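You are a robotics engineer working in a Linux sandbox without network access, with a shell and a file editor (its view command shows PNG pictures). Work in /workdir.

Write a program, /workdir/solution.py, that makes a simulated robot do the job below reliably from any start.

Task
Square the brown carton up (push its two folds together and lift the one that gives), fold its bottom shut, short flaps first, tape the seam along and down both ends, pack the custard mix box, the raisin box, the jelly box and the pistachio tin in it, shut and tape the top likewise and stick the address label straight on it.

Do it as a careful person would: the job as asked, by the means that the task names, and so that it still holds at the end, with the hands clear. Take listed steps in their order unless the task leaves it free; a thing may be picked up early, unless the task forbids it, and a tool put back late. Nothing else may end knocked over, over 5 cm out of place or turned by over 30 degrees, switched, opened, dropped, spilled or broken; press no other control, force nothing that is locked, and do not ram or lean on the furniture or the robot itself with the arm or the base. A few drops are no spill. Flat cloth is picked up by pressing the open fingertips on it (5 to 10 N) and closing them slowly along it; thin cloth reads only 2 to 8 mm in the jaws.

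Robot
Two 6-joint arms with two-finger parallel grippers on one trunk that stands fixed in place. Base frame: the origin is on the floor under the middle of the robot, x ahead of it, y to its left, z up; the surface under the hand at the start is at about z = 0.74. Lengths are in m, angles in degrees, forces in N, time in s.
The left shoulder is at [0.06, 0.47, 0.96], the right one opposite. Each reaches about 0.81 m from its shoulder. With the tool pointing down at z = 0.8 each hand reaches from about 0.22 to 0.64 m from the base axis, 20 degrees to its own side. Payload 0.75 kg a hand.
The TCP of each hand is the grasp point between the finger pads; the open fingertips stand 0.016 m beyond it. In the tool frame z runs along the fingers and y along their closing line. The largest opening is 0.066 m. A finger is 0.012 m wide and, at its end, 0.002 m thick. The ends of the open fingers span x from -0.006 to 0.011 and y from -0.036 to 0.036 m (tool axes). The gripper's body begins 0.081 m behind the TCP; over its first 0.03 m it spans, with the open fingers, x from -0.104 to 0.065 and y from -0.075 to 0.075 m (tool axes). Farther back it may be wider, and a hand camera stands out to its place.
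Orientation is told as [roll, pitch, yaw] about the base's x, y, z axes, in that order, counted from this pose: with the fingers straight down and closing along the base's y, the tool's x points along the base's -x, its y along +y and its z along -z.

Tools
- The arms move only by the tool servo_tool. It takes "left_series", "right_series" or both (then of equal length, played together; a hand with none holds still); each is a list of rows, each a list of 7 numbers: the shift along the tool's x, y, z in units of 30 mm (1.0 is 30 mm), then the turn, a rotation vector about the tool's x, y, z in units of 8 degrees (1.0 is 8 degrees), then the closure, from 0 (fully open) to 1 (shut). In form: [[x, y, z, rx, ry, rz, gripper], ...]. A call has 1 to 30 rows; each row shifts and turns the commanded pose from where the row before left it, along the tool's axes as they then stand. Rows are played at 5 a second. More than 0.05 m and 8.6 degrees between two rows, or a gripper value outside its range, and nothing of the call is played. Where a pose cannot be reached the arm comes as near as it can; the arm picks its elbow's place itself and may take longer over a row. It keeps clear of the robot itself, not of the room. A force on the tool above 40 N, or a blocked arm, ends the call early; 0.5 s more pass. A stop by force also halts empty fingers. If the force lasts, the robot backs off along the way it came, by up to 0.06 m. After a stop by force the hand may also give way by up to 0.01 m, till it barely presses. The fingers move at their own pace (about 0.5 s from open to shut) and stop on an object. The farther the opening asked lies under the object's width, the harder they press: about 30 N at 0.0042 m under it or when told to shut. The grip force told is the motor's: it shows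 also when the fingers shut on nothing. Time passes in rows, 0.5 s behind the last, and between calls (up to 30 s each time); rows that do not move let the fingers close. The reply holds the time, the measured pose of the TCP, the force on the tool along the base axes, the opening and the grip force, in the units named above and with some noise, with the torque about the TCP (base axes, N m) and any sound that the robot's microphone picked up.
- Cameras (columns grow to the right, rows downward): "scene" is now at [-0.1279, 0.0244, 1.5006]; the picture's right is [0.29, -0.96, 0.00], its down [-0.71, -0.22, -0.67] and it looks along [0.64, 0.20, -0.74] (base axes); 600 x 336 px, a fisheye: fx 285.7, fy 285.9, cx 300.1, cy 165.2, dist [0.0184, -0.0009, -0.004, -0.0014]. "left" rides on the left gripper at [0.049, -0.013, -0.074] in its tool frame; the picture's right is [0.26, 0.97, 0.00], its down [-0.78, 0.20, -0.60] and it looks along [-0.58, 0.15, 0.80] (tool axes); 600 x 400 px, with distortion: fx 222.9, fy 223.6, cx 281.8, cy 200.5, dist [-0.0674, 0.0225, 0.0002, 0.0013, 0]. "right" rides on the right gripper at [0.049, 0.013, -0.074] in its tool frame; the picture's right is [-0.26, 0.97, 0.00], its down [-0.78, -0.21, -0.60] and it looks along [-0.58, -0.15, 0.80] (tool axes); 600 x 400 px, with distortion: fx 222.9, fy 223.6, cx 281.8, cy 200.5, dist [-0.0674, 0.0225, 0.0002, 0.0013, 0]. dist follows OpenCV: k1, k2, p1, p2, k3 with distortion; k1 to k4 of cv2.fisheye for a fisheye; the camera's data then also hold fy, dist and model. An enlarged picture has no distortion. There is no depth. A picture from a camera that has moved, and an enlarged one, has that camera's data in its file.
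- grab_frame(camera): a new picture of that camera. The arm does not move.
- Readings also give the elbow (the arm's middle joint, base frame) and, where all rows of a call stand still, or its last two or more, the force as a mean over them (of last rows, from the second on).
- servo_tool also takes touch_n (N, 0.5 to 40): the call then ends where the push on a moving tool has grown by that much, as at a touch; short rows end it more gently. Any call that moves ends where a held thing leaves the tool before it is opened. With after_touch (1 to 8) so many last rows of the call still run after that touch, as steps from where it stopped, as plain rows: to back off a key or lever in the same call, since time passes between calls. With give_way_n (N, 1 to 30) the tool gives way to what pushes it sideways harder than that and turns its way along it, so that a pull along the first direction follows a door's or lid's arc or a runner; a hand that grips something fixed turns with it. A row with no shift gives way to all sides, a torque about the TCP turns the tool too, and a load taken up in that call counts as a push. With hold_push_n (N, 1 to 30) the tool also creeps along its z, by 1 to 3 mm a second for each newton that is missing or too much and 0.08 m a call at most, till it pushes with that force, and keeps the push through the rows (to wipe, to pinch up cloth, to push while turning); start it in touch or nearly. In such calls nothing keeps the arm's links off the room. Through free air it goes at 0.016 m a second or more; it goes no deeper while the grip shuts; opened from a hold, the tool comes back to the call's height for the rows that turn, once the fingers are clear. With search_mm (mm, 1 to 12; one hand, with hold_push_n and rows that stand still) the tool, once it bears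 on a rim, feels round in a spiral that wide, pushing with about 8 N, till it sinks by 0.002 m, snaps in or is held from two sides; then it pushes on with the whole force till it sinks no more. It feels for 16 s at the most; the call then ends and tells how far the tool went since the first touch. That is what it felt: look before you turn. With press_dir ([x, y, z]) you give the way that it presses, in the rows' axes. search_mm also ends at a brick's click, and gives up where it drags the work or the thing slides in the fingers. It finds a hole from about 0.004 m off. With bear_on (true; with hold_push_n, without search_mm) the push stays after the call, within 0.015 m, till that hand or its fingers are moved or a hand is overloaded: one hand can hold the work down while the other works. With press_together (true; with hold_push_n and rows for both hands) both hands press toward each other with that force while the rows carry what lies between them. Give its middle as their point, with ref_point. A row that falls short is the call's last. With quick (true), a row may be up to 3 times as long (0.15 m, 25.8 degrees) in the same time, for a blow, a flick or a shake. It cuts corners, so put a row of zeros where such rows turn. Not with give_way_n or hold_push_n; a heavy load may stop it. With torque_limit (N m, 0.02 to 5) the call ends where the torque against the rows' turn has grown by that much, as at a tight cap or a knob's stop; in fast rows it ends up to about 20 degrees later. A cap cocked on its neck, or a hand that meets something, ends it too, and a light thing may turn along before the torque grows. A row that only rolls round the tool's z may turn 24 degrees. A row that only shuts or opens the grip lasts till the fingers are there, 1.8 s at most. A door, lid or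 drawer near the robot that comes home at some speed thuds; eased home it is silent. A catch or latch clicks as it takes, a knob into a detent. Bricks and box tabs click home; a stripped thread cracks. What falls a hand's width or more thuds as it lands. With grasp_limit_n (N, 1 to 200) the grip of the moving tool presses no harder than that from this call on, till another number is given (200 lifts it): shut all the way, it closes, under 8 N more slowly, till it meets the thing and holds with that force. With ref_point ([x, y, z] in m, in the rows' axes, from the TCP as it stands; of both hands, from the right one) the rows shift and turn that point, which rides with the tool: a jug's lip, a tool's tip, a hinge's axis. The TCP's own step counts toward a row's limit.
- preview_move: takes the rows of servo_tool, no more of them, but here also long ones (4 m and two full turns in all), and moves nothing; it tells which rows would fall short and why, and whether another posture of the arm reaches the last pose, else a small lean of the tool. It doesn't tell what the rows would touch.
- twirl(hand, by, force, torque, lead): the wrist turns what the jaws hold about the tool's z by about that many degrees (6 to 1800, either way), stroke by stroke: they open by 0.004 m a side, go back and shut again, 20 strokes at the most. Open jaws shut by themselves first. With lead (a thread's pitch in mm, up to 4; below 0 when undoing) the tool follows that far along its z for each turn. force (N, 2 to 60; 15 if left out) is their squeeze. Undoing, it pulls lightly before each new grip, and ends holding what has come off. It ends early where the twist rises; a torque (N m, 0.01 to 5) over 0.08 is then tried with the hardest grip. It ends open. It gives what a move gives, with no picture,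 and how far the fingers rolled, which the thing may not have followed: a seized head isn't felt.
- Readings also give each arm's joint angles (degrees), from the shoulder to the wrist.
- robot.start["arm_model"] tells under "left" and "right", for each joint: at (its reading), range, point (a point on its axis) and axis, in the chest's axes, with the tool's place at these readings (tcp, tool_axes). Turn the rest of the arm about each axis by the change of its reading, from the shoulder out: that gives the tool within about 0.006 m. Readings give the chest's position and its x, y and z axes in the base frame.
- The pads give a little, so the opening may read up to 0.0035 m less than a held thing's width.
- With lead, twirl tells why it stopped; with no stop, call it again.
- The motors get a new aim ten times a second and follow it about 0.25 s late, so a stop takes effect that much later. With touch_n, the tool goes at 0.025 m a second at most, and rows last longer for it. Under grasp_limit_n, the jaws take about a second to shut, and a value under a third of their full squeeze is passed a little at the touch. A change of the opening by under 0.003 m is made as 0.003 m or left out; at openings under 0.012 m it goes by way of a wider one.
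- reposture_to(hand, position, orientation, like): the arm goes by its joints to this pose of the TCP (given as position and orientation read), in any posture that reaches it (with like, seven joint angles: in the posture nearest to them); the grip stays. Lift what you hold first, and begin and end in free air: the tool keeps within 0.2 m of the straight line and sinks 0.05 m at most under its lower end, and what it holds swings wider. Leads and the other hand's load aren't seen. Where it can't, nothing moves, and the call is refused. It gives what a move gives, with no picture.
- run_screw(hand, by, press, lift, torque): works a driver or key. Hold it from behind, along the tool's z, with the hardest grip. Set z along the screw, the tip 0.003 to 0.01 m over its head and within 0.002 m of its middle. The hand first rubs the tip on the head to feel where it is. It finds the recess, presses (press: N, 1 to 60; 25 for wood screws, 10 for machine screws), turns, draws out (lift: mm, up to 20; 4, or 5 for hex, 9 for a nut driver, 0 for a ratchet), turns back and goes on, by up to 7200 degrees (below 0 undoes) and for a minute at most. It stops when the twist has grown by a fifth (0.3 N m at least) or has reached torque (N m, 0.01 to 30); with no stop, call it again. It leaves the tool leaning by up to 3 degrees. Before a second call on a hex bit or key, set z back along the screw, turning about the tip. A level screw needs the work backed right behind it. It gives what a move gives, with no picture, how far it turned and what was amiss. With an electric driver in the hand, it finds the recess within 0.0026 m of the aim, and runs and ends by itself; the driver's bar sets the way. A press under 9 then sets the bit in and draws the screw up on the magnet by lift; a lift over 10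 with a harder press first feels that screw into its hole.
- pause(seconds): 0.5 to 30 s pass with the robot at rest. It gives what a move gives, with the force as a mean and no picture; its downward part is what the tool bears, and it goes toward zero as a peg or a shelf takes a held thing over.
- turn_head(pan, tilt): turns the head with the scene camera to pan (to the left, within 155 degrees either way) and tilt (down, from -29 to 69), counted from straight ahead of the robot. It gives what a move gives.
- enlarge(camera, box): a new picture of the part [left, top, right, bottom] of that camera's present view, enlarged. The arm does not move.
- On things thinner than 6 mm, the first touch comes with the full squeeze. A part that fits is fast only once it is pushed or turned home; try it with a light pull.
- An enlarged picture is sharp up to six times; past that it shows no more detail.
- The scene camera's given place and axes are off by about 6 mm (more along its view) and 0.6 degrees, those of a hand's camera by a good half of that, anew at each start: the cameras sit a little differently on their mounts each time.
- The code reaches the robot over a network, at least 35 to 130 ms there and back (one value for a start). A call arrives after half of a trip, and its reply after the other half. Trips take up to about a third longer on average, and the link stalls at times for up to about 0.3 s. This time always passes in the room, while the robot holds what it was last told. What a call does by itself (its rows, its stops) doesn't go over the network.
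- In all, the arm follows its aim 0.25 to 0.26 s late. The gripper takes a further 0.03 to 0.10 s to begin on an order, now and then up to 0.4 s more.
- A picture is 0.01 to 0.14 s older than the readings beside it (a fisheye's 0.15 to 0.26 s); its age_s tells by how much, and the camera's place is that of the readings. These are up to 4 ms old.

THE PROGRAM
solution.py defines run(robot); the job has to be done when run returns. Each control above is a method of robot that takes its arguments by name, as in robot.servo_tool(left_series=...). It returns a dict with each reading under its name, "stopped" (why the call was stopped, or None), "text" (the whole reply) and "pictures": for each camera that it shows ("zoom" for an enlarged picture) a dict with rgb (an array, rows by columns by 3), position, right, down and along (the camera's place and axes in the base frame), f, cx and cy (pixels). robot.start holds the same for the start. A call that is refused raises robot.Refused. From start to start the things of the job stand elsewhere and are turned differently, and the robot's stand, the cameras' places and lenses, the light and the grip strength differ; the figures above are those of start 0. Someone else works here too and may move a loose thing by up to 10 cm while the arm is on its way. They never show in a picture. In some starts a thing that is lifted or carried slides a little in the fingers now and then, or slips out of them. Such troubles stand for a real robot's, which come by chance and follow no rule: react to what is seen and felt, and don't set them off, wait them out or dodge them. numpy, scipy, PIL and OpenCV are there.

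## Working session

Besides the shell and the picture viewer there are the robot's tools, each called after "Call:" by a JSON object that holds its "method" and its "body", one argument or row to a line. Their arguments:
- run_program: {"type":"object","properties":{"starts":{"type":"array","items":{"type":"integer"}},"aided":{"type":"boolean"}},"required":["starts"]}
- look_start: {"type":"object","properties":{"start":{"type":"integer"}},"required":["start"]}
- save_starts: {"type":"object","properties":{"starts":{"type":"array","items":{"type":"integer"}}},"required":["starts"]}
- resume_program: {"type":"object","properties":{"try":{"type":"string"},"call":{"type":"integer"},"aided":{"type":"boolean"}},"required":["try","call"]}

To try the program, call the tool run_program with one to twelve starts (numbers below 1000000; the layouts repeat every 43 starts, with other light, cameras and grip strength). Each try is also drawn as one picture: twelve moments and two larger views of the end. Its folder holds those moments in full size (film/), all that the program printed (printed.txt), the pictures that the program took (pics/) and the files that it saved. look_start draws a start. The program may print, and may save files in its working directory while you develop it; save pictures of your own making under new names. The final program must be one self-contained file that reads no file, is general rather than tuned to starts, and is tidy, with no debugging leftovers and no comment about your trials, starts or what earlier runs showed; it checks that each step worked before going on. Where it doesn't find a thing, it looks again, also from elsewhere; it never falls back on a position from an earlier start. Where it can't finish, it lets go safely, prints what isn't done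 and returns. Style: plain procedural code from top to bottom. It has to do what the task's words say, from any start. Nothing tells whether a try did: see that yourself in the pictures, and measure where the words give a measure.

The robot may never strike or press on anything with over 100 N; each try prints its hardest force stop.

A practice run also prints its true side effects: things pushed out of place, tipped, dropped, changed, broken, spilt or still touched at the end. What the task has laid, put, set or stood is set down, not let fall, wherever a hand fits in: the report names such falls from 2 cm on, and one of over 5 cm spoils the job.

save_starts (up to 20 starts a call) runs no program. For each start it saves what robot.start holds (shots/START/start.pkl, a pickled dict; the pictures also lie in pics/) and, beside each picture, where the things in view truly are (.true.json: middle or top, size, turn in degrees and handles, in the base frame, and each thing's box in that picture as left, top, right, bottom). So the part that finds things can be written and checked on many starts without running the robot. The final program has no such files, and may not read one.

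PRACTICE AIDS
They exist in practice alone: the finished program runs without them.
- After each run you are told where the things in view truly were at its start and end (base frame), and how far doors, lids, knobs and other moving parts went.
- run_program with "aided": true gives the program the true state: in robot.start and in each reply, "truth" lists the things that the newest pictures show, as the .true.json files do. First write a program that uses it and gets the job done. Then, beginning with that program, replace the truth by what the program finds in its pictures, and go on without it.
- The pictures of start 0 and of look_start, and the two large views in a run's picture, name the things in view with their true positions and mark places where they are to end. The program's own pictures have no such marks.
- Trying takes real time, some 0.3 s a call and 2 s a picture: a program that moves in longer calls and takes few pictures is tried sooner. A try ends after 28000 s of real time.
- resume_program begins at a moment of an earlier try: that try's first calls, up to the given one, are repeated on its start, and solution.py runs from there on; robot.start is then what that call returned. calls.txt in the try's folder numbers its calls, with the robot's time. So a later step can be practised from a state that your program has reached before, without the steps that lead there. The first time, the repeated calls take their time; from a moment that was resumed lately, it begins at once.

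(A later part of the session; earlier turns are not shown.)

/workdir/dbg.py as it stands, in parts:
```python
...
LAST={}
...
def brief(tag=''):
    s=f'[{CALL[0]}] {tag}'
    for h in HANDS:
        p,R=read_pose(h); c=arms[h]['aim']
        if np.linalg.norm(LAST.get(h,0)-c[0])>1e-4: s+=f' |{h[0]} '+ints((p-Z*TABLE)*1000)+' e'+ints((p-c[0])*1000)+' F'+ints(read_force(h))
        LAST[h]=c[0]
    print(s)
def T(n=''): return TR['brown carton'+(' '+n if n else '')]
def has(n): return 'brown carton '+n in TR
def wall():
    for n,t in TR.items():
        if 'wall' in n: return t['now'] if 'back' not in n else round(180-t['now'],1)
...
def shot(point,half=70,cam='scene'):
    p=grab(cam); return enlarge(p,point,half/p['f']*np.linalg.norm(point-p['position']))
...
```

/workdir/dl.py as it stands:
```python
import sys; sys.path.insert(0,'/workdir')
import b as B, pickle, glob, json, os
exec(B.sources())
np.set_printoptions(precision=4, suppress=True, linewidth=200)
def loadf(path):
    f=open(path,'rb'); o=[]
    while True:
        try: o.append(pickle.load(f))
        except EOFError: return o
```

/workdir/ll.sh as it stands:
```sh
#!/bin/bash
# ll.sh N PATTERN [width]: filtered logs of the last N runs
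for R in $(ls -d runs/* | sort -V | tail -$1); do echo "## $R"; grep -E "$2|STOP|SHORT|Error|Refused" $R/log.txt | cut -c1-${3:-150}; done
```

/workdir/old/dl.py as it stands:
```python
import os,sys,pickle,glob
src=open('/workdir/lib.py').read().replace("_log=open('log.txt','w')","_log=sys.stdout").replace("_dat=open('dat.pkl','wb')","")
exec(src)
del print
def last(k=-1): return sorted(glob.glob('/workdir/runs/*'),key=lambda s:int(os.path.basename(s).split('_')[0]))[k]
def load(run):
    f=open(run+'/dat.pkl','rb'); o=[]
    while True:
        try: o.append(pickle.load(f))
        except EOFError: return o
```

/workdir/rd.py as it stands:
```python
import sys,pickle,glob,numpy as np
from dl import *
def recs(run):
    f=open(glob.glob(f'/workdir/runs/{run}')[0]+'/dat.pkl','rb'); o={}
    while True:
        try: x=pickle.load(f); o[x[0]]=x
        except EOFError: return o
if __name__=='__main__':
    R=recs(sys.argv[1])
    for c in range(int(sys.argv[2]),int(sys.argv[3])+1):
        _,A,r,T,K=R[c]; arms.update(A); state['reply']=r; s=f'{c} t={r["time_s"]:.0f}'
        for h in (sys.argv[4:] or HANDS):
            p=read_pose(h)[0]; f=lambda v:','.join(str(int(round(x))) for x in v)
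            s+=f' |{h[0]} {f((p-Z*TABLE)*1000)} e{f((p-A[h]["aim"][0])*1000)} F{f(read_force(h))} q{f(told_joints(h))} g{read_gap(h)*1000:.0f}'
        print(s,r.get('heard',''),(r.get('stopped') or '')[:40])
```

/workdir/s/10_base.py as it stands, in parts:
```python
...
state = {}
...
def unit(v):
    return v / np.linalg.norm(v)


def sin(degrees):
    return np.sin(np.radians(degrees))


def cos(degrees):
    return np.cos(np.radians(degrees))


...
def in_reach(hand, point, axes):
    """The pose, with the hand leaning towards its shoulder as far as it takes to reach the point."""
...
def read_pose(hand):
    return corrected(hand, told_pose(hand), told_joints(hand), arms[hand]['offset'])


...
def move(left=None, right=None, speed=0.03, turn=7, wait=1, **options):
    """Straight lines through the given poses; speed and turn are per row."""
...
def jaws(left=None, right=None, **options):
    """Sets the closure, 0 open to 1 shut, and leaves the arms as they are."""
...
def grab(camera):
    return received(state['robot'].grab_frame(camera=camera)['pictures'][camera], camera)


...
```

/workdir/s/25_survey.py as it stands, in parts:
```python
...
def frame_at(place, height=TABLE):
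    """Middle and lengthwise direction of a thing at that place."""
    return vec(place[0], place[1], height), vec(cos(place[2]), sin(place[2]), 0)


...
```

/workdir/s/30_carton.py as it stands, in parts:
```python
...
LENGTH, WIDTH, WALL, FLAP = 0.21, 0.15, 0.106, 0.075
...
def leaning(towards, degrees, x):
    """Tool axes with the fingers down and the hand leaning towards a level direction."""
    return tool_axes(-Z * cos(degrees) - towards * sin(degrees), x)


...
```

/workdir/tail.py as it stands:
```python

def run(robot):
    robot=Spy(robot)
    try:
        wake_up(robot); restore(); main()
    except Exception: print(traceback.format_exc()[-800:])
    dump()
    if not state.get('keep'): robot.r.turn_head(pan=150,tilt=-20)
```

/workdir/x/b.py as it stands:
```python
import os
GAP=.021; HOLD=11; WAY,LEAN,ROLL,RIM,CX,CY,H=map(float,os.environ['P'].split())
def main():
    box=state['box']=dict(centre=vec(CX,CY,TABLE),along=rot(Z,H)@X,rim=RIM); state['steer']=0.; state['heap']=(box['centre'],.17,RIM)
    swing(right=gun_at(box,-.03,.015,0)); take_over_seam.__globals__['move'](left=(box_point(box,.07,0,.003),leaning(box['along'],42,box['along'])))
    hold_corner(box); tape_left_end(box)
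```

Call:
{"method": "run_program", "body": {
  "starts": [1,3,4,6,7,8,14,15],
  "aided": true
}}

```text
start 1: the program ran to its end; ended at 1128 s after 554 calls; force stops 0; side effects: none; picture: runs/082_start1/film.png
truly, at the start (base frame, m): brown carton middle [0.396, -0.12, 0.742], turned -88.0 degrees; custard mix box middle [0.338, 0.145, 0.771], turned -87.0 degrees; brown carton inside top [0.349, -0.121, 0.818], turned -88.0 degrees; raisin box middle [0.448, 0.14, 0.765], turned -87.0 degrees; jelly box middle [0.448, 0.26, 0.764], turned -3.0 degrees; pistachio tin middle [0.338, 0.27, 0.771], turned -90.0 degrees; address label middle [0.591, 0.16, 0.815], turned -122.0 degrees; goods board middle [0.398, 0.2, 0.745], turned -90.0 degrees; brown carton left bottom flap middle [0.308, -0.093, 0.748], turned to 0.0 degrees (shut 90.0, open 0.0); brown carton front bottom flap middle [0.305, -0.123, 0.742], turned to 0.0 degrees (shut 90.0, open 0.0); brown carton left wall middle [0.395, -0.089, 0.748], turned to 2.0 degrees (shut 90.0, open 0.0); brown carton back bottom flap middle [0.31, -0.273, 0.751], turned to 0.0 degrees (shut 90.0, open 0.0); brown carton left top flap middle [0.482, -0.086, 0.748], turned to 0.0 degrees (shut 90.0, open 0.0); label feeder middle [0.613, 0.146, 0.777], turned -122.0 degrees; brown carton front top flap middle [0.487, -0.116, 0.742], turned to 0.0 degrees (shut 90.0, open 0.0); brown carton back wall middle [0.402, -0.269, 0.751], turned to 178.0 degrees (shut 90.0, open 0.0)
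truly, at the end (base frame, m): brown carton middle [0.438, -0.178, 0.795], turned -61.0 degrees; raisin box middle [0.35, -0.176, 0.805], turned 118.0 degrees; address label middle [0.344, -0.231, 0.85], turned -151.0 degrees; red tape gun middle [0.531, -0.512, 0.769], turned 8.0 degrees; goods board middle [0.398, 0.2, 0.745], turned -90.0 degrees; brown carton right wall middle [0.422, -0.309, 0.795], turned to 89.6 degrees (shut 90.0, open 0.0); brown carton right top flap middle [0.404, -0.276, 0.844], turned to 89.9 degrees (shut 90.0, open 0.0); brown carton back top flap middle [0.337, -0.234, 0.848], turned to 90.2 degrees (shut 90.0, open 0.0); brown carton back wall middle [0.304, -0.252, 0.795], turned to 90.4 degrees (shut 90.0, open 0.0)
truly, parts that move: brown carton left bottom flap turns from 90 (shut) to 0 (open) degrees: 0 at the start, 0 to 99.9 on the way, 89.7 at the end; brown carton front bottom flap turns from 90 (shut) to 0 (open) degrees: 0 at the start, -2.9 to 90.3 on the way, 90 at the end; brown carton left wall turns from 90 (shut) to 0 (open) degrees: 2 at the start, 2 to 135 on the way, 89.6 at the end; brown carton back bottom flap turns from 90 (shut) to 0 (open) degrees: 0 at the start, -11.9 to 90.3 on the way, 90 at the end; brown carton left top flap turns from 90 (shut) to 0 (open) degrees: 0 at the start, -11.3 to 105.8 on the way, 90 at the end; brown carton front top flap turns from 90 (shut) to 0 (open) degrees: 0 at the start, -26.3 to 90.3 on the way, 90.2 at the end; brown carton back wall turns from 90 (shut) to 0 (open) degrees: 178 at the start, 45 to 178 on the way, 90.4 at the end; brown carton right bottom flap turns from 90 (shut) to 0 (open) degrees: -0 at the start, -0 to 98.1 on the way, 89.7 at the end

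start 3: the program ran to its end; ended at 288 s after 161 calls; force stops 0; side effects: none; picture: runs/082_start3/film.png
truly, at the start (base frame, m): brown carton middle [0.451, -0.134, 0.742], turned -98.0 degrees; custard mix box middle [0.338, 0.095, 0.771], turned -87.0 degrees; brown carton inside top [0.404, -0.127, 0.818], turned -98.0 degrees; raisin box middle [0.448, 0.09, 0.765], turned -87.0 degrees; jelly box middle [0.448, 0.21, 0.764], turned -3.0 degrees; pistachio tin middle [0.338, 0.22, 0.771], turned -90.0 degrees; address label middle [0.653, 0.081, 0.815], turned -124.0 degrees; goods board middle [0.398, 0.15, 0.745], turned -90.0 degrees; brown carton left bottom flap middle [0.369, -0.092, 0.748], turned to 0.0 degrees (shut 90.0, open 0.0); brown carton front bottom flap middle [0.361, -0.121, 0.742], turned to 0.0 degrees (shut 90.0, open 0.0); brown carton left wall middle [0.455, -0.105, 0.748], turned to 2.0 degrees (shut 90.0, open 0.0); brown carton back bottom flap middle [0.339, -0.269, 0.751], turned to 0.0 degrees (shut 90.0, open 0.0); brown carton back wall middle [0.429, -0.283, 0.751], turned to 178.0 degrees (shut 90.0, open 0.0); brown carton left top flap middle [0.542, -0.117, 0.748], turned to 0.0 degrees (shut 90.0, open 0.0); brown carton front top flap middle [0.541, -0.148, 0.742], turned to 0.0 degrees (shut 90.0, open 0.0); brown carton back top flap middle [0.519, -0.296, 0.751], turned to 0.0 degrees (shut 90.0, open 0.0)
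truly, at the end (base frame, m): brown carton middle [0.35, -0.18, 0.742], turned -79.0 degrees; custard mix box middle [0.338, 0.095, 0.771], turned -87.0 degrees; brown carton inside top [0.304, -0.19, 0.818], turned -79.0 degrees; raisin box middle [0.448, 0.09, 0.765], turned -87.0 degrees; jelly box middle [0.448, 0.21, 0.764], turned -3.0 degrees; pistachio tin middle [0.338, 0.22, 0.771], turned -90.0 degrees; address label middle [0.653, 0.081, 0.815], turned -124.0 degrees; red tape gun middle [0.451, -0.597, 0.769], turned 20.0 degrees; brown carton right bottom flap middle [0.3, -0.374, 0.744], turned to -0.0 degrees (shut 90.0, open 0.0); brown carton back bottom flap middle [0.29, -0.346, 0.751], turned to 0.0 degrees (shut 90.0, open 0.0); brown carton right wall middle [0.386, -0.357, 0.744], turned to 2.0 degrees (shut 90.0, open 0.0); brown carton back wall middle [0.38, -0.327, 0.751], turned to 178.0 degrees (shut 90.0, open 0.0); brown carton right top flap middle [0.471, -0.34, 0.744], turned to 0.0 degrees (shut 90.0, open 0.0); goods board middle [0.398, 0.15, 0.745], turned -90.0 degrees
truly, parts that move: brown carton left bottom flap turns from 90 (shut) to 0 (open) degrees: 0 at the start, 0 to 0 on the way, 0 at the end; brown carton front bottom flap turns from 90 (shut) to 0 (open) degrees: 0 at the start, 0 to 0.2 on the way, 0.2 at the end; brown carton left wall turns from 90 (shut) to 0 (open) degrees: 2 at the start, 2 to 2 on the way, 2 at the end; brown carton back bottom flap turns from 90 (shut) to 0 (open) degrees: 0 at the start, 0 to 0 on the way, 0 at the end; brown carton back wall turns from 90 (shut) to 0 (open) degrees: 178 at the start, 178 to 178 on the way, 178 at the end; brown carton left top flap turns from 90 (shut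) to 0 (open) degrees: 0 at the start, 0 to 0 on the way, 0 at the end; brown carton front top flap turns from 90 (shut) to 0 (open) degrees: 0 at the start, 0 to 0.1 on the way, 0.1 at the end; brown carton back top flap turns from 90 (shut) to 0 (open) degrees: 0 at the start, 0 to 0 on the way, 0 at the end

start 4: the program ran to its end; ended at 386 s after 196 calls; force stops 0; side effects: none; picture: runs/082_start4/film.png
truly, at the start (base frame, m): brown carton middle [0.403, -0.134, 0.742], turned -84.0 degrees; custard mix box middle [0.323, 0.081, 0.771], turned -92.0 degrees; brown carton inside top [0.356, -0.139, 0.818], turned -84.0 degrees; raisin box middle [0.432, 0.066, 0.765], turned -92.0 degrees; jelly box middle [0.443, 0.186, 0.764], turned -8.0 degrees; pistachio tin middle [0.334, 0.206, 0.771], turned -95.0 degrees; address label middle [0.628, 0.099, 0.815], turned -86.0 degrees; brown carton left bottom flap middle [0.313, -0.113, 0.748], turned to 0.0 degrees (shut 90.0, open 0.0); brown carton front bottom flap middle [0.312, -0.144, 0.742], turned to 0.0 degrees (shut 90.0, open 0.0); brown carton left wall middle [0.4, -0.104, 0.748], turned to 2.0 degrees (shut 90.0, open 0.0); brown carton left top flap middle [0.487, -0.095, 0.748], turned to 0.0 degrees (shut 90.0, open 0.0); brown carton front top flap middle [0.494, -0.125, 0.742], turned to 0.0 degrees (shut 90.0, open 0.0); brown carton back bottom flap middle [0.328, -0.293, 0.751], turned to 0.0 degrees (shut 90.0, open 0.0); brown carton back wall middle [0.419, -0.283, 0.751], turned to 178.0 degrees (shut 90.0, open 0.0); goods board middle [0.388, 0.131, 0.745], turned -95.0 degrees; brown carton back top flap middle [0.51, -0.274, 0.751], turned to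 0.0 degrees (shut 90.0, open 0.0)
truly, at the end (base frame, m): brown carton middle [0.345, -0.198, 0.742], turned -80.0 degrees; custard mix box middle [0.323, 0.081, 0.771], turned -92.0 degrees; brown carton inside top [0.299, -0.206, 0.818], turned -80.0 degrees; raisin box middle [0.432, 0.066, 0.765], turned -92.0 degrees; red tape gun middle [0.502, -0.519, 0.769], turned 32.0 degrees; brown carton right bottom flap middle [0.291, -0.391, 0.744], turned to -0.0 degrees (shut 90.0, open 0.0); brown carton back bottom flap middle [0.282, -0.362, 0.751], turned to 0.2 degrees (shut 90.0, open 0.0); brown carton right wall middle [0.377, -0.375, 0.744], turned to 2.0 degrees (shut 90.0, open 0.0); brown carton back wall middle [0.372, -0.346, 0.751], turned to 178.0 degrees (shut 90.0, open 0.0); brown carton right top flap middle [0.463, -0.36, 0.744], turned to 0.0 degrees (shut 90.0, open 0.0); brown carton back top flap middle [0.462, -0.329, 0.751], turned to 0.1 degrees (shut 90.0, open 0.0)
truly, parts that move: brown carton left bottom flap turns from 90 (shut) to 0 (open) degrees: 0 at the start, 0 to 0.1 on the way, 0.1 at the end; brown carton front bottom flap turns from 90 (shut) to 0 (open) degrees: 0 at the start, 0 to 0 on the way, 0 at the end; brown carton left wall turns from 90 (shut) to 0 (open) degrees: 2 at the start, 2 to 2.1 on the way, 2 at the end; brown carton left top flap turns from 90 (shut) to 0 (open) degrees: 0 at the start, 0 to 0.1 on the way, 0.1 at the end; brown carton front top flap turns from 90 (shut) to 0 (open) degrees: 0 at the start, 0 to 0.2 on the way, 0.2 at the end; brown carton back bottom flap turns from 90 (shut) to 0 (open) degrees: 0 at the start, 0 to 0.2 on the way, 0.2 at the end; brown carton back wall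 turns from 90 (shut) to 0 (open) degrees: 178 at the start, 177.9 to 178 on the way, 178 at the end; brown carton back top flap turns from 90 (shut) to 0 (open) degrees: 0 at the start, 0 to 0.1 on the way, 0.1 at the end

start 6: the program ran to its end; ended at 393 s after 204 calls; force stops 0; side effects: none; picture: runs/082_start6/film.png
truly, at the start (base frame, m): brown carton middle [0.381, -0.045, 0.742], turned -79.0 degrees; custard mix box middle [0.405, 0.32, 0.771], turned 113.0 degrees; brown carton inside top [0.335, -0.054, 0.818], turned -79.0 degrees; raisin box middle [0.3, 0.287, 0.765], turned 113.0 degrees; jelly box middle [0.341, 0.174, 0.764], turned -163.0 degrees; pistachio tin middle [0.448, 0.203, 0.771], turned 110.0 degrees; address label middle [0.615, 0.106, 0.815], turned -97.0 degrees; goods board middle [0.367, 0.248, 0.745], turned 110.0 degrees; brown carton left bottom flap middle [0.29, -0.032, 0.748], turned to 0.0 degrees (shut 90.0, open 0.0); brown carton front bottom flap middle [0.292, -0.063, 0.742], turned to 0.0 degrees (shut 90.0, open 0.0); brown carton left wall middle [0.375, -0.015, 0.748], turned to 2.0 degrees (shut 90.0, open 0.0); brown carton back bottom flap middle [0.321, -0.21, 0.751], turned to 0.0 degrees (shut 90.0, open 0.0); brown carton left top flap middle [0.461, 0.002, 0.748], turned to 0.0 degrees (shut 90.0, open 0.0); brown carton back wall middle [0.411, -0.192, 0.751], turned to 178.0 degrees (shut 90.0, open 0.0); brown carton front top flap middle [0.471, -0.027, 0.742], turned to 0.0 degrees (shut 90.0, open 0.0); brown carton back top flap middle [0.5, -0.174, 0.751], turned to 0.0 degrees (shut 90.0, open 0.0)
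truly, at the end (base frame, m): brown carton middle [0.356, -0.117, 0.869], turned -90.0 degrees; custard mix box middle [0.405, 0.32, 0.771], turned 113.0 degrees; raisin box middle [0.3, 0.287, 0.765], turned 113.0 degrees; jelly box middle [0.341, 0.174, 0.764], turned -163.0 degrees; pistachio tin middle [0.448, 0.203, 0.771], turned 110.0 degrees; address label middle [0.615, 0.106, 0.815], turned -97.0 degrees; red tape gun middle [0.443, -0.513, 0.769], turned 2.0 degrees; goods board middle [0.367, 0.248, 0.745], turned 110.0 degrees
truly, parts that move: brown carton left bottom flap turns from 90 (shut) to 0 (open) degrees: 0 at the start, 0 to 101.1 on the way, 88.9 at the end; brown carton front bottom flap turns from 90 (shut) to 0 (open) degrees: 0 at the start, -4 to 90.3 on the way, 74.3 at the end; brown carton left wall turns from 90 (shut) to 0 (open) degrees: 2 at the start, 2 to 134.7 on the way, 90.2 at the end; brown carton back bottom flap turns from 90 (shut) to 0 (open) degrees: 0 at the start, -11.5 to 90.3 on the way, 76.7 at the end; brown carton left top flap turns from 90 (shut) to 0 (open) degrees: 0 at the start, 0 to 0 on the way, 0 at the end; brown carton back wall turns from 90 (shut) to 0 (open) degrees: 178 at the start, 45.3 to 178 on the way, 89.7 at the end; brown carton front top flap turns from 90 (shut) to 0 (open) degrees: 0 at the start, -3 to 0.4 on the way, -1.6 at the end; brown carton back top flap turns from 90 (shut) to 0 (open) degrees: 0 at the start, 0 to 3.1 on the way, 1.9 at the end

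start 7: the program ran to its end; ended at 893 s after 440 calls; force stops 3, the hardest at 48 N; side effects: none; picture: runs/082_start7/film.png
truly, at the start (base frame, m): brown carton middle [0.398, -0.175, 0.742], turned -98.0 degrees; custard mix box middle [0.35, 0.13, 0.771], turned -105.0 degrees; brown carton inside top [0.351, -0.169, 0.818], turned -98.0 degrees; raisin box middle [0.453, 0.09, 0.765], turned -105.0 degrees; jelly box middle [0.491, 0.204, 0.764], turned -21.0 degrees; pistachio tin middle [0.389, 0.248, 0.771], turned -108.0 degrees; address label middle [0.64, 0.063, 0.815], turned -98.0 degrees; goods board middle [0.424, 0.163, 0.745], turned -108.0 degrees; brown carton left bottom flap middle [0.315, -0.133, 0.748], turned to 0.0 degrees (shut 90.0, open 0.0); brown carton front bottom flap middle [0.308, -0.163, 0.742], turned to 0.0 degrees (shut 90.0, open 0.0); brown carton left wall middle [0.402, -0.145, 0.748], turned to 2.0 degrees (shut 90.0, open 0.0); brown carton left top flap middle [0.489, -0.157, 0.748], turned to 0.0 degrees (shut 90.0, open 0.0); brown carton back bottom flap middle [0.287, -0.311, 0.751], turned to 0.0 degrees (shut 90.0, open 0.0); brown carton front top flap middle [0.488, -0.187, 0.742], turned to 0.0 degrees (shut 90.0, open 0.0); brown carton back wall middle [0.378, -0.324, 0.751], turned to 178.0 degrees (shut 90.0, open 0.0); brown carton back top flap middle [0.468, -0.336, 0.751], turned to 0.0 degrees (shut 90.0, open 0.0)
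truly, at the end (base frame, m): brown carton middle [0.455, -0.201, 0.795], turned -62.0 degrees; custard mix box middle [0.294, -0.032, 0.761], turned 0.0 degrees; brown carton inside top [0.387, -0.237, 0.748], turned -62.0 degrees; raisin box middle [0.453, 0.09, 0.765], turned -105.0 degrees; jelly box middle [0.491, 0.204, 0.764], turned -21.0 degrees; pistachio tin middle [0.389, 0.248, 0.771], turned -108.0 degrees; address label middle [0.64, 0.063, 0.815], turned -98.0 degrees; red tape gun middle [0.45, -0.555, 0.769], turned 1.0 degrees; brown carton right top flap middle [0.437, -0.331, 0.882], turned to -0.4 degrees (shut 90.0, open 0.0); brown carton back top flap middle [0.304, -0.281, 0.882], turned to -26.6 degrees (shut 90.0, open 0.0); brown carton right wall middle [0.437, -0.331, 0.795], turned to 89.9 degrees (shut 90.0, open 0.0); brown carton back wall middle [0.319, -0.273, 0.795], turned to 90.1 degrees (shut 90.0, open 0.0); goods board middle [0.424, 0.163, 0.745], turned -108.0 degrees; brown carton right bottom flap middle [0.419, -0.297, 0.745], turned to 89.7 degrees (shut 90.0, open 0.0)
truly, parts that move: brown carton left bottom flap turns from 90 (shut) to 0 (open) degrees: 0 at the start, 0 to 98.8 on the way, 89.7 at the end; brown carton front bottom flap turns from 90 (shut) to 0 (open) degrees: 0 at the start, -3 to 90.3 on the way, 90 at the end; brown carton left wall turns from 90 (shut) to 0 (open) degrees: 2 at the start, 2 to 135 on the way, 89.9 at the end; brown carton left top flap turns from 90 (shut) to 0 (open) degrees: 0 at the start, -5 to 4.4 on the way, 1.4 at the end; brown carton back bottom flap turns from 90 (shut) to 0 (open) degrees: 0 at the start, -11.4 to 90.3 on the way, 90 at the end; brown carton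 front top flap turns from 90 (shut) to 0 (open) degrees: 0 at the start, -49.2 to 2.5 on the way, -14.8 at the end; brown carton back wall turns from 90 (shut) to 0 (open) degrees: 178 at the start, 45 to 178 on the way, 90.1 at the end; brown carton back top flap turns from 90 (shut) to 0 (open) degrees: 0 at the start, -49.6 to 9.2 on the way, -26.6 at the end

start 8: the program ran to its end; ended at 653 s after 321 calls; force stops 1, the hardest at 46 N; side effects: kit gun is still touched; picture: runs/082_start8/film.png
truly, at the start (base frame, m): brown carton middle [0.468, -0.031, 0.742], turned -76.0 degrees; custard mix box middle [0.509, 0.286, 0.771], turned 63.0 degrees; brown carton inside top [0.422, -0.042, 0.818], turned -76.0 degrees; raisin box middle [0.417, 0.346, 0.765], turned 63.0 degrees; jelly box middle [0.356, 0.242, 0.764], turned 147.0 degrees; pistachio tin middle [0.446, 0.178, 0.771], turned 60.0 degrees; address label middle [0.648, 0.207, 0.815], turned -75.0 degrees; goods board middle [0.43, 0.269, 0.745], turned 60.0 degrees; brown carton left bottom flap middle [0.376, -0.022, 0.748], turned to 0.0 degrees (shut 90.0, open 0.0); brown carton front bottom flap middle [0.379, -0.052, 0.742], turned to 0.0 degrees (shut 90.0, open 0.0); brown carton back bottom flap middle [0.414, -0.198, 0.751], turned to 0.0 degrees (shut 90.0, open 0.0); brown carton left wall middle [0.461, -0.002, 0.748], turned to 2.0 degrees (shut 90.0, open 0.0); brown carton back wall middle [0.503, -0.177, 0.751], turned to 178.0 degrees (shut 90.0, open 0.0); label feeder middle [0.674, 0.213, 0.777], turned -75.0 degrees; brown carton left top flap middle [0.546, 0.019, 0.748], turned to 0.0 degrees (shut 90.0, open 0.0); brown carton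 front top flap middle [0.557, -0.01, 0.742], turned to 0.0 degrees (shut 90.0, open 0.0)
truly, at the end (base frame, m): brown carton middle [0.32, -0.258, 0.869], turned -58.0 degrees; custard mix box middle [0.509, 0.286, 0.771], turned 63.0 degrees; brown carton inside top [0.385, -0.217, 0.916], turned -58.0 degrees; raisin box middle [0.417, 0.346, 0.765], turned 63.0 degrees; jelly box middle [0.356, 0.242, 0.764], turned 147.0 degrees; pistachio tin middle [0.446, 0.178, 0.771], turned 60.0 degrees; address label middle [0.648, 0.207, 0.815], turned -75.0 degrees; brown carton left bottom flap middle [0.349, -0.158, 0.918], turned to 90.0 degrees (shut 90.0, open 0.0); red tape gun middle [0.558, -0.49, 0.769], turned 1.0 degrees; brown carton left wall middle [0.329, -0.126, 0.869], turned to 90.1 degrees (shut 90.0, open 0.0); brown carton back bottom flap middle [0.418, -0.196, 0.922], turned to 90.3 degrees (shut 90.0, open 0.0); brown carton front bottom flap middle [0.353, -0.237, 0.922], turned to 90.3 degrees (shut 90.0, open 0.0); brown carton back wall middle [0.45, -0.175, 0.869], turned to 89.9 degrees (shut 90.0, open 0.0); brown carton right bottom flap middle [0.422, -0.275, 0.918], turned to 90.0 degrees (shut 90.0, open 0.0); brown carton left top flap middle [0.329, -0.126, 0.782], turned to -0.0 degrees (shut 90.0, open 0.0); brown carton back top flap middle [0.45, -0.176, 0.778], turned to 1.1 degrees (shut 90.0, open 0.0)
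truly, parts that move: brown carton left bottom flap turns from 90 (shut) to 0 (open) degrees: 0 at the start, 0 to 101.5 on the way, 90 at the end; brown carton front bottom flap turns from 90 (shut) to 0 (open) degrees: 0 at the start, -3.2 to 90.3 on the way, 90.3 at the end; brown carton back bottom flap turns from 90 (shut) to 0 (open) degrees: 0 at the start, -11.3 to 90.3 on the way, 90.3 at the end; brown carton left wall turns from 90 (shut) to 0 (open) degrees: 2 at the start, 2 to 135 on the way, 90.1 at the end; brown carton back wall turns from 90 (shut) to 0 (open) degrees: 178 at the start, 45 to 178 on the way, 89.9 at the end; brown carton left top flap turns from 90 (shut) to 0 (open) degrees: 0 at the start, 0 to 0 on the way, -0 at the end; brown carton front top flap turns from 90 (shut) to 0 (open) degrees: 0 at the start, -1.4 to 2 on the way, 0.7 at the end; brown carton back top flap turns from 90 (shut) to 0 (open) degrees: 0 at the start, -1.2 to 5.1 on the way, 1.1 at the end

start 14: the program ran to its end; ended at 439 s after 233 calls; force stops 0; side effects: none; picture: runs/082_start14/film.png
truly, at the start (base frame, m): custard mix box middle [0.311, 0.326, 0.771], turned -169.0 degrees; brown carton inside top [0.351, -0.057, 0.818], turned 7.0 degrees; raisin box middle [0.321, 0.217, 0.765], turned -169.0 degrees; jelly box middle [0.44, 0.234, 0.764], turned -85.0 degrees; pistachio tin middle [0.434, 0.344, 0.771], turned -172.0 degrees; address label middle [0.619, 0.224, 0.815], turned -114.0 degrees; brown carton left wall middle [0.315, -0.014, 0.748], turned to 2.0 degrees (shut 90.0, open 0.0); brown carton left bottom flap middle [0.326, -0.101, 0.748], turned to 0.0 degrees (shut 90.0, open 0.0); brown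 carton front bottom flap middle [0.356, -0.101, 0.742], turned to 0.0 degrees (shut 90.0, open 0.0); brown carton left top flap middle [0.305, 0.073, 0.748], turned to 0.0 degrees (shut 90.0, open 0.0); brown carton front top flap middle [0.334, 0.08, 0.742], turned to 0.0 degrees (shut 90.0, open 0.0); goods board middle [0.374, 0.275, 0.745], turned -172.0 degrees; brown carton back wall middle [0.494, 0.007, 0.751], turned to 178.0 degrees (shut 90.0, open 0.0); brown carton back bottom flap middle [0.505, -0.083, 0.751], turned to 0.0 degrees (shut 90.0, open 0.0); brown carton back top flap middle [0.483, 0.098, 0.751], turned to 0.0 degrees (shut 90.0, open 0.0); label feeder middle [0.643, 0.213, 0.777], turned -114.0 degrees
truly, at the end (base frame, m): brown carton middle [0.359, -0.126, 0.869], turned -86.0 degrees; custard mix box middle [0.311, 0.326, 0.771], turned -169.0 degrees; brown carton inside top [0.435, -0.121, 0.916], turned -86.0 degrees; raisin box middle [0.321, 0.217, 0.765], turned -169.0 degrees; jelly box middle [0.44, 0.234, 0.764], turned -85.0 degrees; pistachio tin middle [0.434, 0.344, 0.771], turned -172.0 degrees; address label middle [0.619, 0.224, 0.815], turned -114.0 degrees; red tape gun middle [0.398, -0.455, 0.769], turned 32.0 degrees; goods board middle [0.374, 0.275, 0.745], turned -172.0 degrees
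truly, parts that move: brown carton left wall turns from 90 (shut) to 0 (open) degrees: 2 at the start, 2 to 135 on the way, 91 at the end; brown carton left bottom flap turns from 90 (shut) to 0 (open) degrees: 0 at the start, 0 to 93.9 on the way, 89.2 at the end; brown carton front bottom flap turns from 90 (shut) to 0 (open) degrees: 0 at the start, -4.9 to 90.3 on the way, 74.2 at the end; brown carton left top flap turns from 90 (shut) to 0 (open) degrees: 0 at the start, 0 to 0 on the way, 0 at the end; brown carton front top flap turns from 90 (shut) to 0 (open) degrees: 0 at the start, -2.9 to 0.9 on the way, -1 at the end; brown carton back wall turns from 90 (shut) to 0 (open) degrees: 178 at the start, 45 to 178 on the way, 89 at the end; brown carton back bottom flap turns from 90 (shut) to 0 (open) degrees: 0 at the start, -10.1 to 90.3 on the way, 78.5 at the end; brown carton back top flap turns from 90 (shut) to 0 (open) degrees: 0 at the start, -0.1 to 3.8 on the way, 1.9 at the end

start 15: the program ran to its end; ended at 1433 s after 770 calls; force stops 0; side effects: none; picture: runs/082_start15/film.png
truly, at the start (base frame, m): brown carton middle [0.36, -0.169, 0.742], turned -66.0 degrees; custard mix box middle [0.299, 0.081, 0.771], turned -94.0 degrees; brown carton inside top [0.316, -0.188, 0.818], turned -66.0 degrees; raisin box middle [0.408, 0.062, 0.765], turned -94.0 degrees; jelly box middle [0.423, 0.181, 0.764], turned -10.0 degrees; pistachio tin middle [0.315, 0.205, 0.771], turned -97.0 degrees; address label middle [0.596, 0.016, 0.815], turned -89.0 degrees; brown carton left wall middle [0.347, -0.142, 0.748], turned to 2.0 degrees (shut 90.0, open 0.0); brown carton left top flap middle [0.428, -0.107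, 0.748], turned to 0.0 degrees (shut 90.0, open 0.0); brown carton front top flap middle [0.443, -0.133, 0.742], turned to 0.0 degrees (shut 90.0, open 0.0); brown carton left bottom flap middle [0.267, -0.177, 0.748], turned to 0.0 degrees (shut 90.0, open 0.0); brown carton front bottom flap middle [0.276, -0.206, 0.742], turned to 0.0 degrees (shut 90.0, open 0.0); brown carton back wall middle [0.42, -0.307, 0.751], turned to 178.0 degrees (shut 90.0, open 0.0); brown carton back top flap middle [0.503, -0.27, 0.751], turned to 0.0 degrees (shut 90.0, open 0.0); brown carton back bottom flap middle [0.336, -0.343, 0.751], turned to 0.0 degrees (shut 90.0, open 0.0); goods board middle [0.366, 0.128, 0.745], turned -97.0 degrees
truly, at the end (base frame, m): brown carton middle [0.448, -0.173, 0.795], turned -60.0 degrees; raisin box middle [0.361, -0.171, 0.805], turned 121.0 degrees; address label middle [0.357, -0.228, 0.85], turned -149.0 degrees; red tape gun middle [0.408, -0.63, 0.769], turned 6.0 degrees; brown carton right top flap middle [0.416, -0.27, 0.844], turned to 89.8 degrees (shut 90.0, open 0.0); brown carton right wall middle [0.435, -0.303, 0.795], turned to 90.3 degrees (shut 90.0, open 0.0); brown carton back top flap middle [0.348, -0.23, 0.848], turned to 90.1 degrees (shut 90.0, open 0.0); brown carton back wall middle [0.315, -0.249, 0.795], turned to 89.7 degrees (shut 90.0, open 0.0)
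truly, parts that move: brown carton left wall turns from 90 (shut) to 0 (open) degrees: 2 at the start, 2 to 135 on the way, 90.3 at the end; brown carton left top flap turns from 90 (shut) to 0 (open) degrees: 0 at the start, -10.8 to 106.3 on the way, 89.8 at the end; brown carton front top flap turns from 90 (shut) to 0 (open) degrees: 0 at the start, -27 to 90.3 on the way, 90.1 at the end; brown carton left bottom flap turns from 90 (shut) to 0 (open) degrees: 0 at the start, 0 to 101.6 on the way, 89.7 at the end; brown carton front bottom flap turns from 90 (shut) to 0 (open) degrees: 0 at the start, -2.6 to 90.3 on the way, 90 at the end; brown carton back wall turns from 90 (shut) to 0 (open) degrees: 178 at the start, 45 to 178 on the way, 89.7 at the end; brown carton back top flap turns from 90 (shut) to 0 (open) degrees: 0 at the start, -49.2 to 90.3 on the way, 90.1 at the end; brown carton back bottom flap turns from 90 (shut) to 0 (open) degrees: 0 at the start, -11.4 to 90.3 on the way, 90 at the end
```

```bash
cd /workdir && ./ll.sh 8 'TROUBLE|GAVE|END|^LAB' 190
```

```text
## runs/082_start1
SHORT 422 [('left hand out of reach, approached as far as the arm can', "row 8 (row 8: the arm can't take that pose from this posture; short by 0.009 m and 3.0 degrees)")]
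LAB uvz=0,-31,110 yaw=1 tilt=0 z=[0.85, 0.851] c=371,-216
== END [554] t=1127.6
## runs/082_start3
TROUBLE [79] square the carton up: a fingertip has slipped off its fold square_up:957<open_carton:1649<attempt:1722
TROUBLE [116] square the carton up: a fingertip has slipped off its fold square_up:957<open_carton:1649<attempt:1722
TROUBLE [151] square the carton up: a fingertip has slipped off its fold square_up:957<open_carton:1649<attempt:1722
GAVE UP
## runs/082_start4
TROUBLE [78] square the carton up: a fingertip has slipped off its fold square_up:957<open_carton:1649<attempt:1722
TROUBLE [149] square the carton up: the carton is not to be seen find:639<find_carton:814<open_carton:1653<attempt:1722
TROUBLE [186] square the carton up: a fingertip has slipped off its fold square_up:957<open_carton:1649<attempt:1722
GAVE UP
## runs/082_start6
TROUBLE [169] shut and tape the bottom: the tape does not stick to the right end tape_right_end:1358<shut_and_tape:1666<attempt:1722
TROUBLE [183] shut and tape the bottom: the left hand cannot reach [0.514 0.07  0.956] swing:282<slide:1129<bring_to:1641<shut_and_tape:1658<attempt:1722
TROUBLE [194] shut and tape the bottom: the left hand cannot reach [0.514 0.07  0.956] swing:282<slide:1129<bring_to:1641<shut_and_tape:1658<attempt:1722
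GAVE UP
## runs/082_start7
TROUBLE [78] square the carton up: a fingertip has slipped off its fold square_up:957<open_carton:1649<attempt:1722
STOP 358 stopped in row 3 (right hand): the force on the tool passed its limit at 46 N (the readings are from after the
TROUBLE [358] pack the custard mix box: a move was stopped in row 3 (right hand): the force on the tool passed its limit at 46 N (the readings are from after the stop); the commanded pose is
STOP 379 stopped in row 3 (right hand): the force on the tool passed its limit at 45 N (the readings are from after the
TROUBLE [379] pack the custard mix box: a move was stopped in row 3 (right hand): the force on the tool passed its limit at 45 N (the readings are from after the stop); the commanded pose is
STOP 422 stopped in row 27 (right hand): the force on the tool changed by as much as was asked; the commanded pose now 
STOP 423 stopped in row 13 (right hand): the force on the tool passed its limit at 48 N (the readings are from after th
TROUBLE [423] pack the custard mix box: a move was stopped in row 13 (right hand): the force on the tool passed its limit at 48 N (the readings are from after the stop); the commanded pose i
GAVE UP
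## runs/082_start8
TROUBLE [217] shut and tape the bottom: the tape leaves part of the seam bare shut_and_tape:1674<attempt:1722
TROUBLE [284] shut and tape the bottom: the tape does not stick to the seam lay_along:1322<tape_left_end:1367<shut_and_tape:1668<attempt:1722
STOP 316 stopped in row 9 (right hand): the held thing left the tool; the commanded pose is now the measured one
TROUBLE [316] shut and tape the bottom: a move was stopped in row 9 (right hand): the held thing left the tool; the commanded pose is now the measured one play:236<move:262<take_gun:1253<shu
STOP 320 stopped in row 23 (right hand): the force on the tool passed its limit at 46 N (the readings are from after th
    raise RuntimeError(f"a move was {reply['stopped']}")
RuntimeError: a move was stopped in row 23 (right hand): the force on the tool passed its limit at 46 N (the readings are from after the stop); the commanded pose is now the measured one
## runs/082_start14
TROUBLE [199] shut and tape the bottom: the tape does not stick to the right end tape_right_end:1358<shut_and_tape:1666<attempt:1722
TROUBLE [212] shut and tape the bottom: the left hand cannot reach [0.504 0.08  0.956] swing:282<slide:1129<bring_to:1641<shut_and_tape:1658<attempt:1722
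TROUBLE [223] shut and tape the bottom: the left hand cannot reach [0.503 0.08  0.956] swing:282<slide:1129<bring_to:1641<shut_and_tape:1658<attempt:1722
GAVE UP
## runs/082_start15
TROUBLE [80] square the carton up: a fingertip has slipped off its fold square_up:957<open_carton:1649<attempt:1722
SHORT 166 [('left hand out of reach, approached as far as the arm can', "row 13 (row 13: the arm can't take that pose from this posture; short by 0.002 m and 3.0 degrees)")]
STOP 570 stopped in row 2 (left hand): the force on the tool changed by as much as was asked; the commanded pose now li
STOP 587 stopped in row 2 (left hand): the force on the tool changed by as much as was asked; the commanded pose now li
STOP 604 stopped in row 2 (left hand): the force on the tool changed by as much as was asked; the commanded pose now li
STOP 621 stopped in row 2 (left hand): the force on the tool changed by as much as was asked; the commanded pose now li
TROUBLE [631] stick the label on: the label cannot be taken from its feeder take_label:1575<label_carton:1695<attempt:1722
STOP 651 stopped in row 2 (left hand): the force on the tool changed by as much as was asked; the commanded pose now li
STOP 668 stopped in row 2 (left hand): the force on the tool changed by as much as was asked; the commanded pose now li
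STOP 685 stopped in row 2 (left hand): the force on the tool changed by as much as was asked; the commanded pose now li
STOP 702 stopped in row 3 (left hand): the force on the tool changed by as much as was asked; the commanded pose now li
TROUBLE [712] stick the label on: the label cannot be taken from its feeder take_label:1575<label_carton:1695<attempt:1722
LAB uvz=-4,-26,110 yaw=1 tilt=0 z=[0.85, 0.85] c=378,-212
== END [770] t=1432.7
```

```bash
cd /workdir && for s in 1 3 4 7 8 15; do echo "# $s"; grep -E "sq (0|9|20|30) |^flat|TROUBLE.*square" runs/082_start$s/log.txt | cut -c1-130 | head -14; done
```

```text
# 1
flat [ 0.4038 -0.1922 92.6908] 0.010909133216990663 goal [ 0.39 -0.17 93.  ] 0.022989495593750575
[62] sq 0 3 w=2.0 span=361 |l 397,-7,1 e2,3,0 F-4,10,5 |r 413,-368,12 e1,4,2 F4,-3,-4
[63] sq 0 14 w=3.0 span=360 |l 398,-8,1 e2,2,0 F-5,22,10 |r 412,-368,13 e0,4,3 F4,-17,0
[64] sq 9 14 w=12.0 span=359 |l 398,-9,1 e3,1,0 F-4,19,8 |r 412,-366,36 e0,4,3 F4,-14,-3
[65] sq 20 11 w=22.6 span=355 |l 398,-9,1 e3,1,0 F-5,19,9 |r 410,-359,63 e-2,4,3 F3,-9,-2
[66] sq 30 9 w=32.6 span=348 |l 397,-10,1 e2,0,0 F-3,13,2 |r 412,-348,86 e0,4,3 F0,-8,1
# 3
flat [ 0.4402 -0.2096 81.6835] -0.002432414947216799 goal [ 0.37 -0.22 93.  ] 0.01924242370529128
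flat [ 0.3734 -0.2203 92.5916] 0.019494587477596748 goal [ 0.37 -0.22 93.  ] 0.01924242370529128
[77] sq 0 3 w=2.0 span=363 |l 368,-34,3 e3,4,2 F-7,14,10 |r 382,-397,12 e1,4,2 F2,-2,-3
[78] sq 0 14 w=2.0 span=312 |l 333,-63,5 e-32,-25,4 F-4,4,2 |r 375,-372,16 e-6,28,6 F3,0,-1
[79] sq 9 14 w=2.0 span=313 |l 337,-62,5 e-28,-23,4 F-4,5,2 |r 372,-371,36 e-9,27,3 F3,0,-3
TROUBLE [79] square the carton up: a fingertip has slipped off its fold square_up:957<open_carton:1649<attempt:1722
flat [  0.3726  -0.2581 100.4864] -0.01696690298618262 goal [ 0.37 -0.22 93.  ] 0.01924242370529128
flat [ 0.3699 -0.2205 93.5604] 0.019584992785704913 goal [ 0.37 -0.22 93.  ] 0.01924242370529128
[114] sq 0 3 w=2.0 span=363 |l 360,-37,3 e1,2,2 F-6,14,8 |r 380,-399,11 e-1,1,1 F2,-2,-4
[115] sq 0 14 w=2.0 span=362 |l 360,-38,3 e2,1,2 F-7,27,12 |r 380,-399,12 e-1,1,2 F4,-16,1
[116] sq 9 14 w=2.0 span=311 |l 332,-63,7 e-27,-25,6 F-3,4,2 |r 370,-370,35 e-11,28,2 F3,0,-4
TROUBLE [116] square the carton up: a fingertip has slipped off its fold square_up:957<open_carton:1649<attempt:1722
flat [  0.3693  -0.253  100.4556] -0.014457600270944454 goal [ 0.37 -0.22 93.  ] 0.01924242370529128
flat [ 0.3668 -0.2204 93.5962] 0.019300899678188543 goal [ 0.37 -0.22 93.  ] 0.01924242370529128
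# 4
flat [ 0.4093 -0.2083 96.356 ] -0.006886730101359696 goal [ 0.36 -0.24 93.  ] 0.019100210493103842
flat [ 0.3648 -0.2373 92.1884] 0.02080802430157308 goal [ 0.36 -0.24 93.  ] 0.019100210493103842
[76] sq 0 3 w=2.0 span=362 |l 360,-52,1 e2,4,0 F-6,14,8 |r 371,-413,11 e-1,4,1 F3,-3,-4
[77] sq 0 14 w=2.0 span=360 |l 361,-53,2 e3,2,1 F-4,22,10 |r 371,-413,13 e-1,4,3 F1,-12,1
[78] sq 9 14 w=2.0 span=315 |l 328,-78,5 e-30,-23,4 F-4,5,3 |r 362,-390,36 e-10,26,3 F3,0,-3
TROUBLE [78] square the carton up: a fingertip has slipped off its fold square_up:957<open_carton:1649<attempt:1722
flat [  0.3631  -0.2711 100.435 ] -0.018121596517904875 goal [ 0.36 -0.24 93.  ] 0.019100210493103842
flat [ 0.3607 -0.2383 93.1593] 0.020778641366206885 goal [ 0.36 -0.24 93.  ] 0.019100210493103842
[112] sq 0 3 w=2.0 span=361 |l 350,-55,2 e-1,1,1 F-6,14,8 |r 370,-416,12 e-1,2,2 F3,-3,-3
[113] sq 0 14 w=2.0 span=360 |l 351,-57,2 e0,0,1 F-5,23,10 |r 369,-416,12 e-1,2,2 F3,-18,0
[114] sq 9 14 w=2.1 span=361 |l 351,-57,2 e0,-1,1 F-6,26,8 |r 370,-416,36 e-1,1,2 F4,-18,-2
[115] sq 20 11 w=2.0 span=318 |l 328,-77,6 e-23,-20,5 F-4,6,2 |r 361,-388,63 e-9,21,3 F4,0,-2
[116] sq 30 9 w=2.0 span=317 |l 332,-76,7 e-19,-19,6 F-2,4,1 |r 364,-382,85 e-5,16,2 F0,1,-3
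TROUBLE [149] square the carton up: the carton is not to be seen find:639<find_carton:814<open_carton:1653<attempt:1722
# 7
flat [ 0.3812 -0.2507 81.9589] -0.012622650919747957 goal [ 0.36 -0.2  93.  ] 0.021355401350259283
flat [ 0.3633 -0.2011 92.9107] 0.01868228556430806 goal [ 0.36 -0.2  93.  ] 0.021355401350259283
[76] sq 0 3 w=2.0 span=362 |l 357,-15,1 e3,5,0 F-6,12,9 |r 373,-377,10 e0,4,0 F3,-2,-3
[77] sq 0 14 w=2.0 span=361 |l 358,-16,1 e4,3,0 F-3,19,9 |r 371,-377,11 e-1,4,1 F1,-16,0
[78] sq 9 14 w=2.0 span=314 |l 329,-41,5 e-25,-22,4 F-3,3,2 |r 362,-352,36 e-10,27,2 F4,0,-4
TROUBLE [78] square the carton up: a fingertip has slipped off its fold square_up:957<open_carton:1649<attempt:1722
flat [ 0.3627 -0.2372 98.3647] -0.008399812360598793 goal [ 0.36 -0.2  93.  ] 0.021355401350259283
flat [ 0.3605 -0.1992 93.4743] 0.017927691501738688 goal [ 0.36 -0.2  93.  ] 0.021355401350259283
[111] sq 0 3 w=2.0 span=362 |l 352,-15,1 e3,3,0 F-5,12,8 |r 370,-377,10 e-1,2,0 F2,-2,0
[112] sq 0 14 w=2.5 span=361 |l 353,-16,1 e3,1,0 F-4,20,8 |r 369,-377,11 e-2,2,1 F2,-17,0
[113] sq 9 14 w=11.9 span=360 |l 354,-17,1 e4,0,0 F-4,21,7 |r 369,-375,35 e-2,2,1 F4,-13,-3
[114] sq 20 11 w=22.7 span=355 |l 354,-18,1 e4,0,0 F-4,18,9 |r 369,-368,62 e-2,2,2 F5,-10,0
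[115] sq 30 9 w=32.7 span=349 |l 354,-18,1 e4,0,0 F-4,16,4 |r 370,-356,85 e-1,3,2 F0,-9,1
# 8
flat [  0.4834  -0.1051 103.4671] 0.00457666290607428 goal [ 0.39 -0.12 93.  ] 0.027762235827224757
flat [ 0.3936 -0.117  92.5141] 0.023697665249411665 goal [ 0.39 -0.12 93.  ] 0.027762235827224757
[77] sq 0 3 w=2.0 span=363 |l 384,67,1 e-1,2,0 F-6,8,7 |r 401,-295,9 e-1,1,-1 F-2,-2,2
[78] sq 0 14 w=2.0 span=362 |l 385,66,1 e-1,1,0 F-4,19,10 |r 400,-295,10 e-1,2,0 F-1,-17,1
[79] sq 9 14 w=11.7 span=361 |l 386,66,1 e0,1,0 F-3,18,7 |r 399,-293,35 e-2,2,1 F4,-13,-3
[80] sq 20 11 w=22.2 span=357 |l 386,65,1 e0,1,0 F-5,15,6 |r 400,-286,61 e-2,2,1 F1,-9,-2
[81] sq 30 9 w=33.5 span=349 |l 386,63,2 e1,-2,1 F0,10,1 |r 400,-275,85 e0,2,2 F1,-8,1
# 15
flat [  0.3913  -0.2347 113.8738] 0.0165308573432561 goal [ 0.37 -0.24 85.  ] 0.019322732147781352
flat [ 0.3689 -0.2389 85.8969] 0.020442743688297682 goal [ 0.37 -0.24 85.  ] 0.019322732147781352
[78] sq 0 3 w=2.0 span=365 |l 386,-53,2 e4,4,1 F-5,12,8 |r 360,-417,12 e4,1,2 F3,-6,0
[79] sq 0 14 w=2.0 span=364 |l 387,-54,3 e5,3,2 F-5,25,11 |r 359,-418,13 e3,1,3 F1,-18,0
[80] sq 9 14 w=2.0 span=309 |l 343,-85,4 e-39,-27,3 F-4,6,2 |r 353,-392,38 e-4,25,4 F3,0,-4
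TROUBLE [80] square the carton up: a fingertip has slipped off its fold square_up:957<open_carton:1649<attempt:1722
flat [ 0.3628 -0.2898 99.8712] -0.029778220903670362 goal [ 0.37 -0.24 85.  ] 0.019322732147781352
flat [ 0.3681 -0.2382 85.6179] 0.020646161077173653 goal [ 0.37 -0.24 85.  ] 0.019322732147781352
[113] sq 0 3 w=2.0 span=365 |l 384,-54,2 e2,3,1 F-6,15,10 |r 357,-417,11 e2,0,1 F3,-7,0
[114] sq 0 14 w=2.5 span=364 |l 386,-55,2 e4,1,1 F-8,28,12 |r 358,-418,12 e3,-1,2 F1,-20,0
[115] sq 9 14 w=12.0 span=363 |l 387,-56,2 e5,1,1 F-6,26,11 |r 356,-416,37 e2,0,3 F3,-17,-2
[116] sq 20 11 w=22.5 span=359 |l 387,-56,2 e5,1,1 F-2,19,11 |r 356,-408,63 e1,1,3 F2,-13,0
[117] sq 30 9 w=32.8 span=352 |l 387,-56,2 e5,1,1 F-2,18,7 |r 357,-396,86 e1,1,4 F-1,-10,1
```

```bash
cd /workdir && python3 rd.py 082_start3 72 78 | cut -c1-200; cat > x/c.py <<'E'
def main():
    place=state['places']['carton']
    middle, along = frame_at(place); ahead=np.cross(along,Z)
    left_fold, right_fold = middle + along * 0.18, middle - along * 0.18
    def left_at(point): return in_reach('left', point, leaning(along, V['lt'], -ahead))
    def right_at(point): return point, leaning(-along, V['rt'], -ahead)
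    def rep(t):
        LAST.clear(); brief(f'{t} w={wall()} z={T("right wall")["centre"][2] if has("right wall") else 0} span={np.linalg.norm(read_pose("left")[0]-read_pose("right")[0])*1000:.0f}')
    grab('scene')
    lo=-along*V.get('back',0)
    if 'grip' in V: jaws(left=V['grip'])
    off=-left_at(left_fold)[1][:,1]*np.sign(left_at(left_fold)[1][:,1]@along)*0.033*(1-V.get('grip',1))
    move(left_at(left_fold+off+along*0.012+Z*0.018), right_at(right_fold-along*0.012+Z*0.026))
    move(left_at(left_fold+off+along*0.012+Z*V['lz']), right_at(right_fold-along*0.012+Z*V['rz']), speed=0.008, free=False); rep('low')
    for angle,force in [(0,3),(0,7),(6,7)]+[(6,f) for f in range(9,30,2)]:
        fold = left_fold - along * (LENGTH + WIDTH * cos(angle)) + Z * (V['rz'] + WIDTH * sin(angle))
        move(left_at(left_fold+off+along*0.002+Z*V['lz']), right_at(fold), speed=0.004, push={'left':-along*force-Z*V['down'],'right':unit(left_fold-fold)*force}, free=False); rep(f'{force} {angle}')
        if wall()>5 or np.linalg.norm(read_pose("left")[0]-read_pose("right")[0])<.32+ -0.03*('grip' in V): break
    shot(left_fold,30,'scene'); grab('left')
E
echo "V=dict(lt=22,rt=35,lz=.001,rz=.01,down=10)" > x/v.py; ./b.py v,c 082_start3 74
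```

```text
72 t=148 |l 359,-31,149 e-5,-3,-1 F-3,5,1 q55,36,68,14,58,52 g0 |r 381,-411,159 e-1,1,1 F1,-1,2 q-12,6,120,39,69,-33 g0  
73 t=150 |l 366,-27,18 e1,1,0 F0,0,2 q54,47,75,20,40,44 g0 |r 381,-409,26 e-1,4,0 F0,-1,2 q-12,26,124,50,50,-52 g0  
74 t=150 |l 366,-27,18 e1,1,0 F0,0,2 q54,47,75,20,40,44 g0 |r 381,-409,26 e-1,4,0 F0,-1,2 q-12,26,124,50,50,-52 g0  
75 t=150 |l 366,-27,18 e1,1,0 F0,0,2 q54,47,75,20,40,44 g0 |r 381,-409,26 e-1,4,0 F0,-1,2 q-12,26,124,50,50,-52 g0  
76 t=152 |l 365,-26,3 e0,2,2 F-2,4,8 q54,49,75,20,39,44 g0 |r 384,-411,9 e1,1,0 F-3,1,2 q-12,29,124,51,48,-54 g0  
77 t=154 |l 368,-34,3 e3,4,2 F-7,14,10 q54,50,72,19,40,45 g0 |r 382,-397,12 e1,4,2 F2,-2,-3 q-9,28,125,52,47,-53 g0  
78 t=155 |l 333,-63,5 e-32,-25,4 F-4,4,2 q58,51,72,20,39,45 g0 |r 375,-372,16 e-6,28,6 F3,0,-1 q-6,28,125,53,48,-53 g0  
resume 082_start3 74
```

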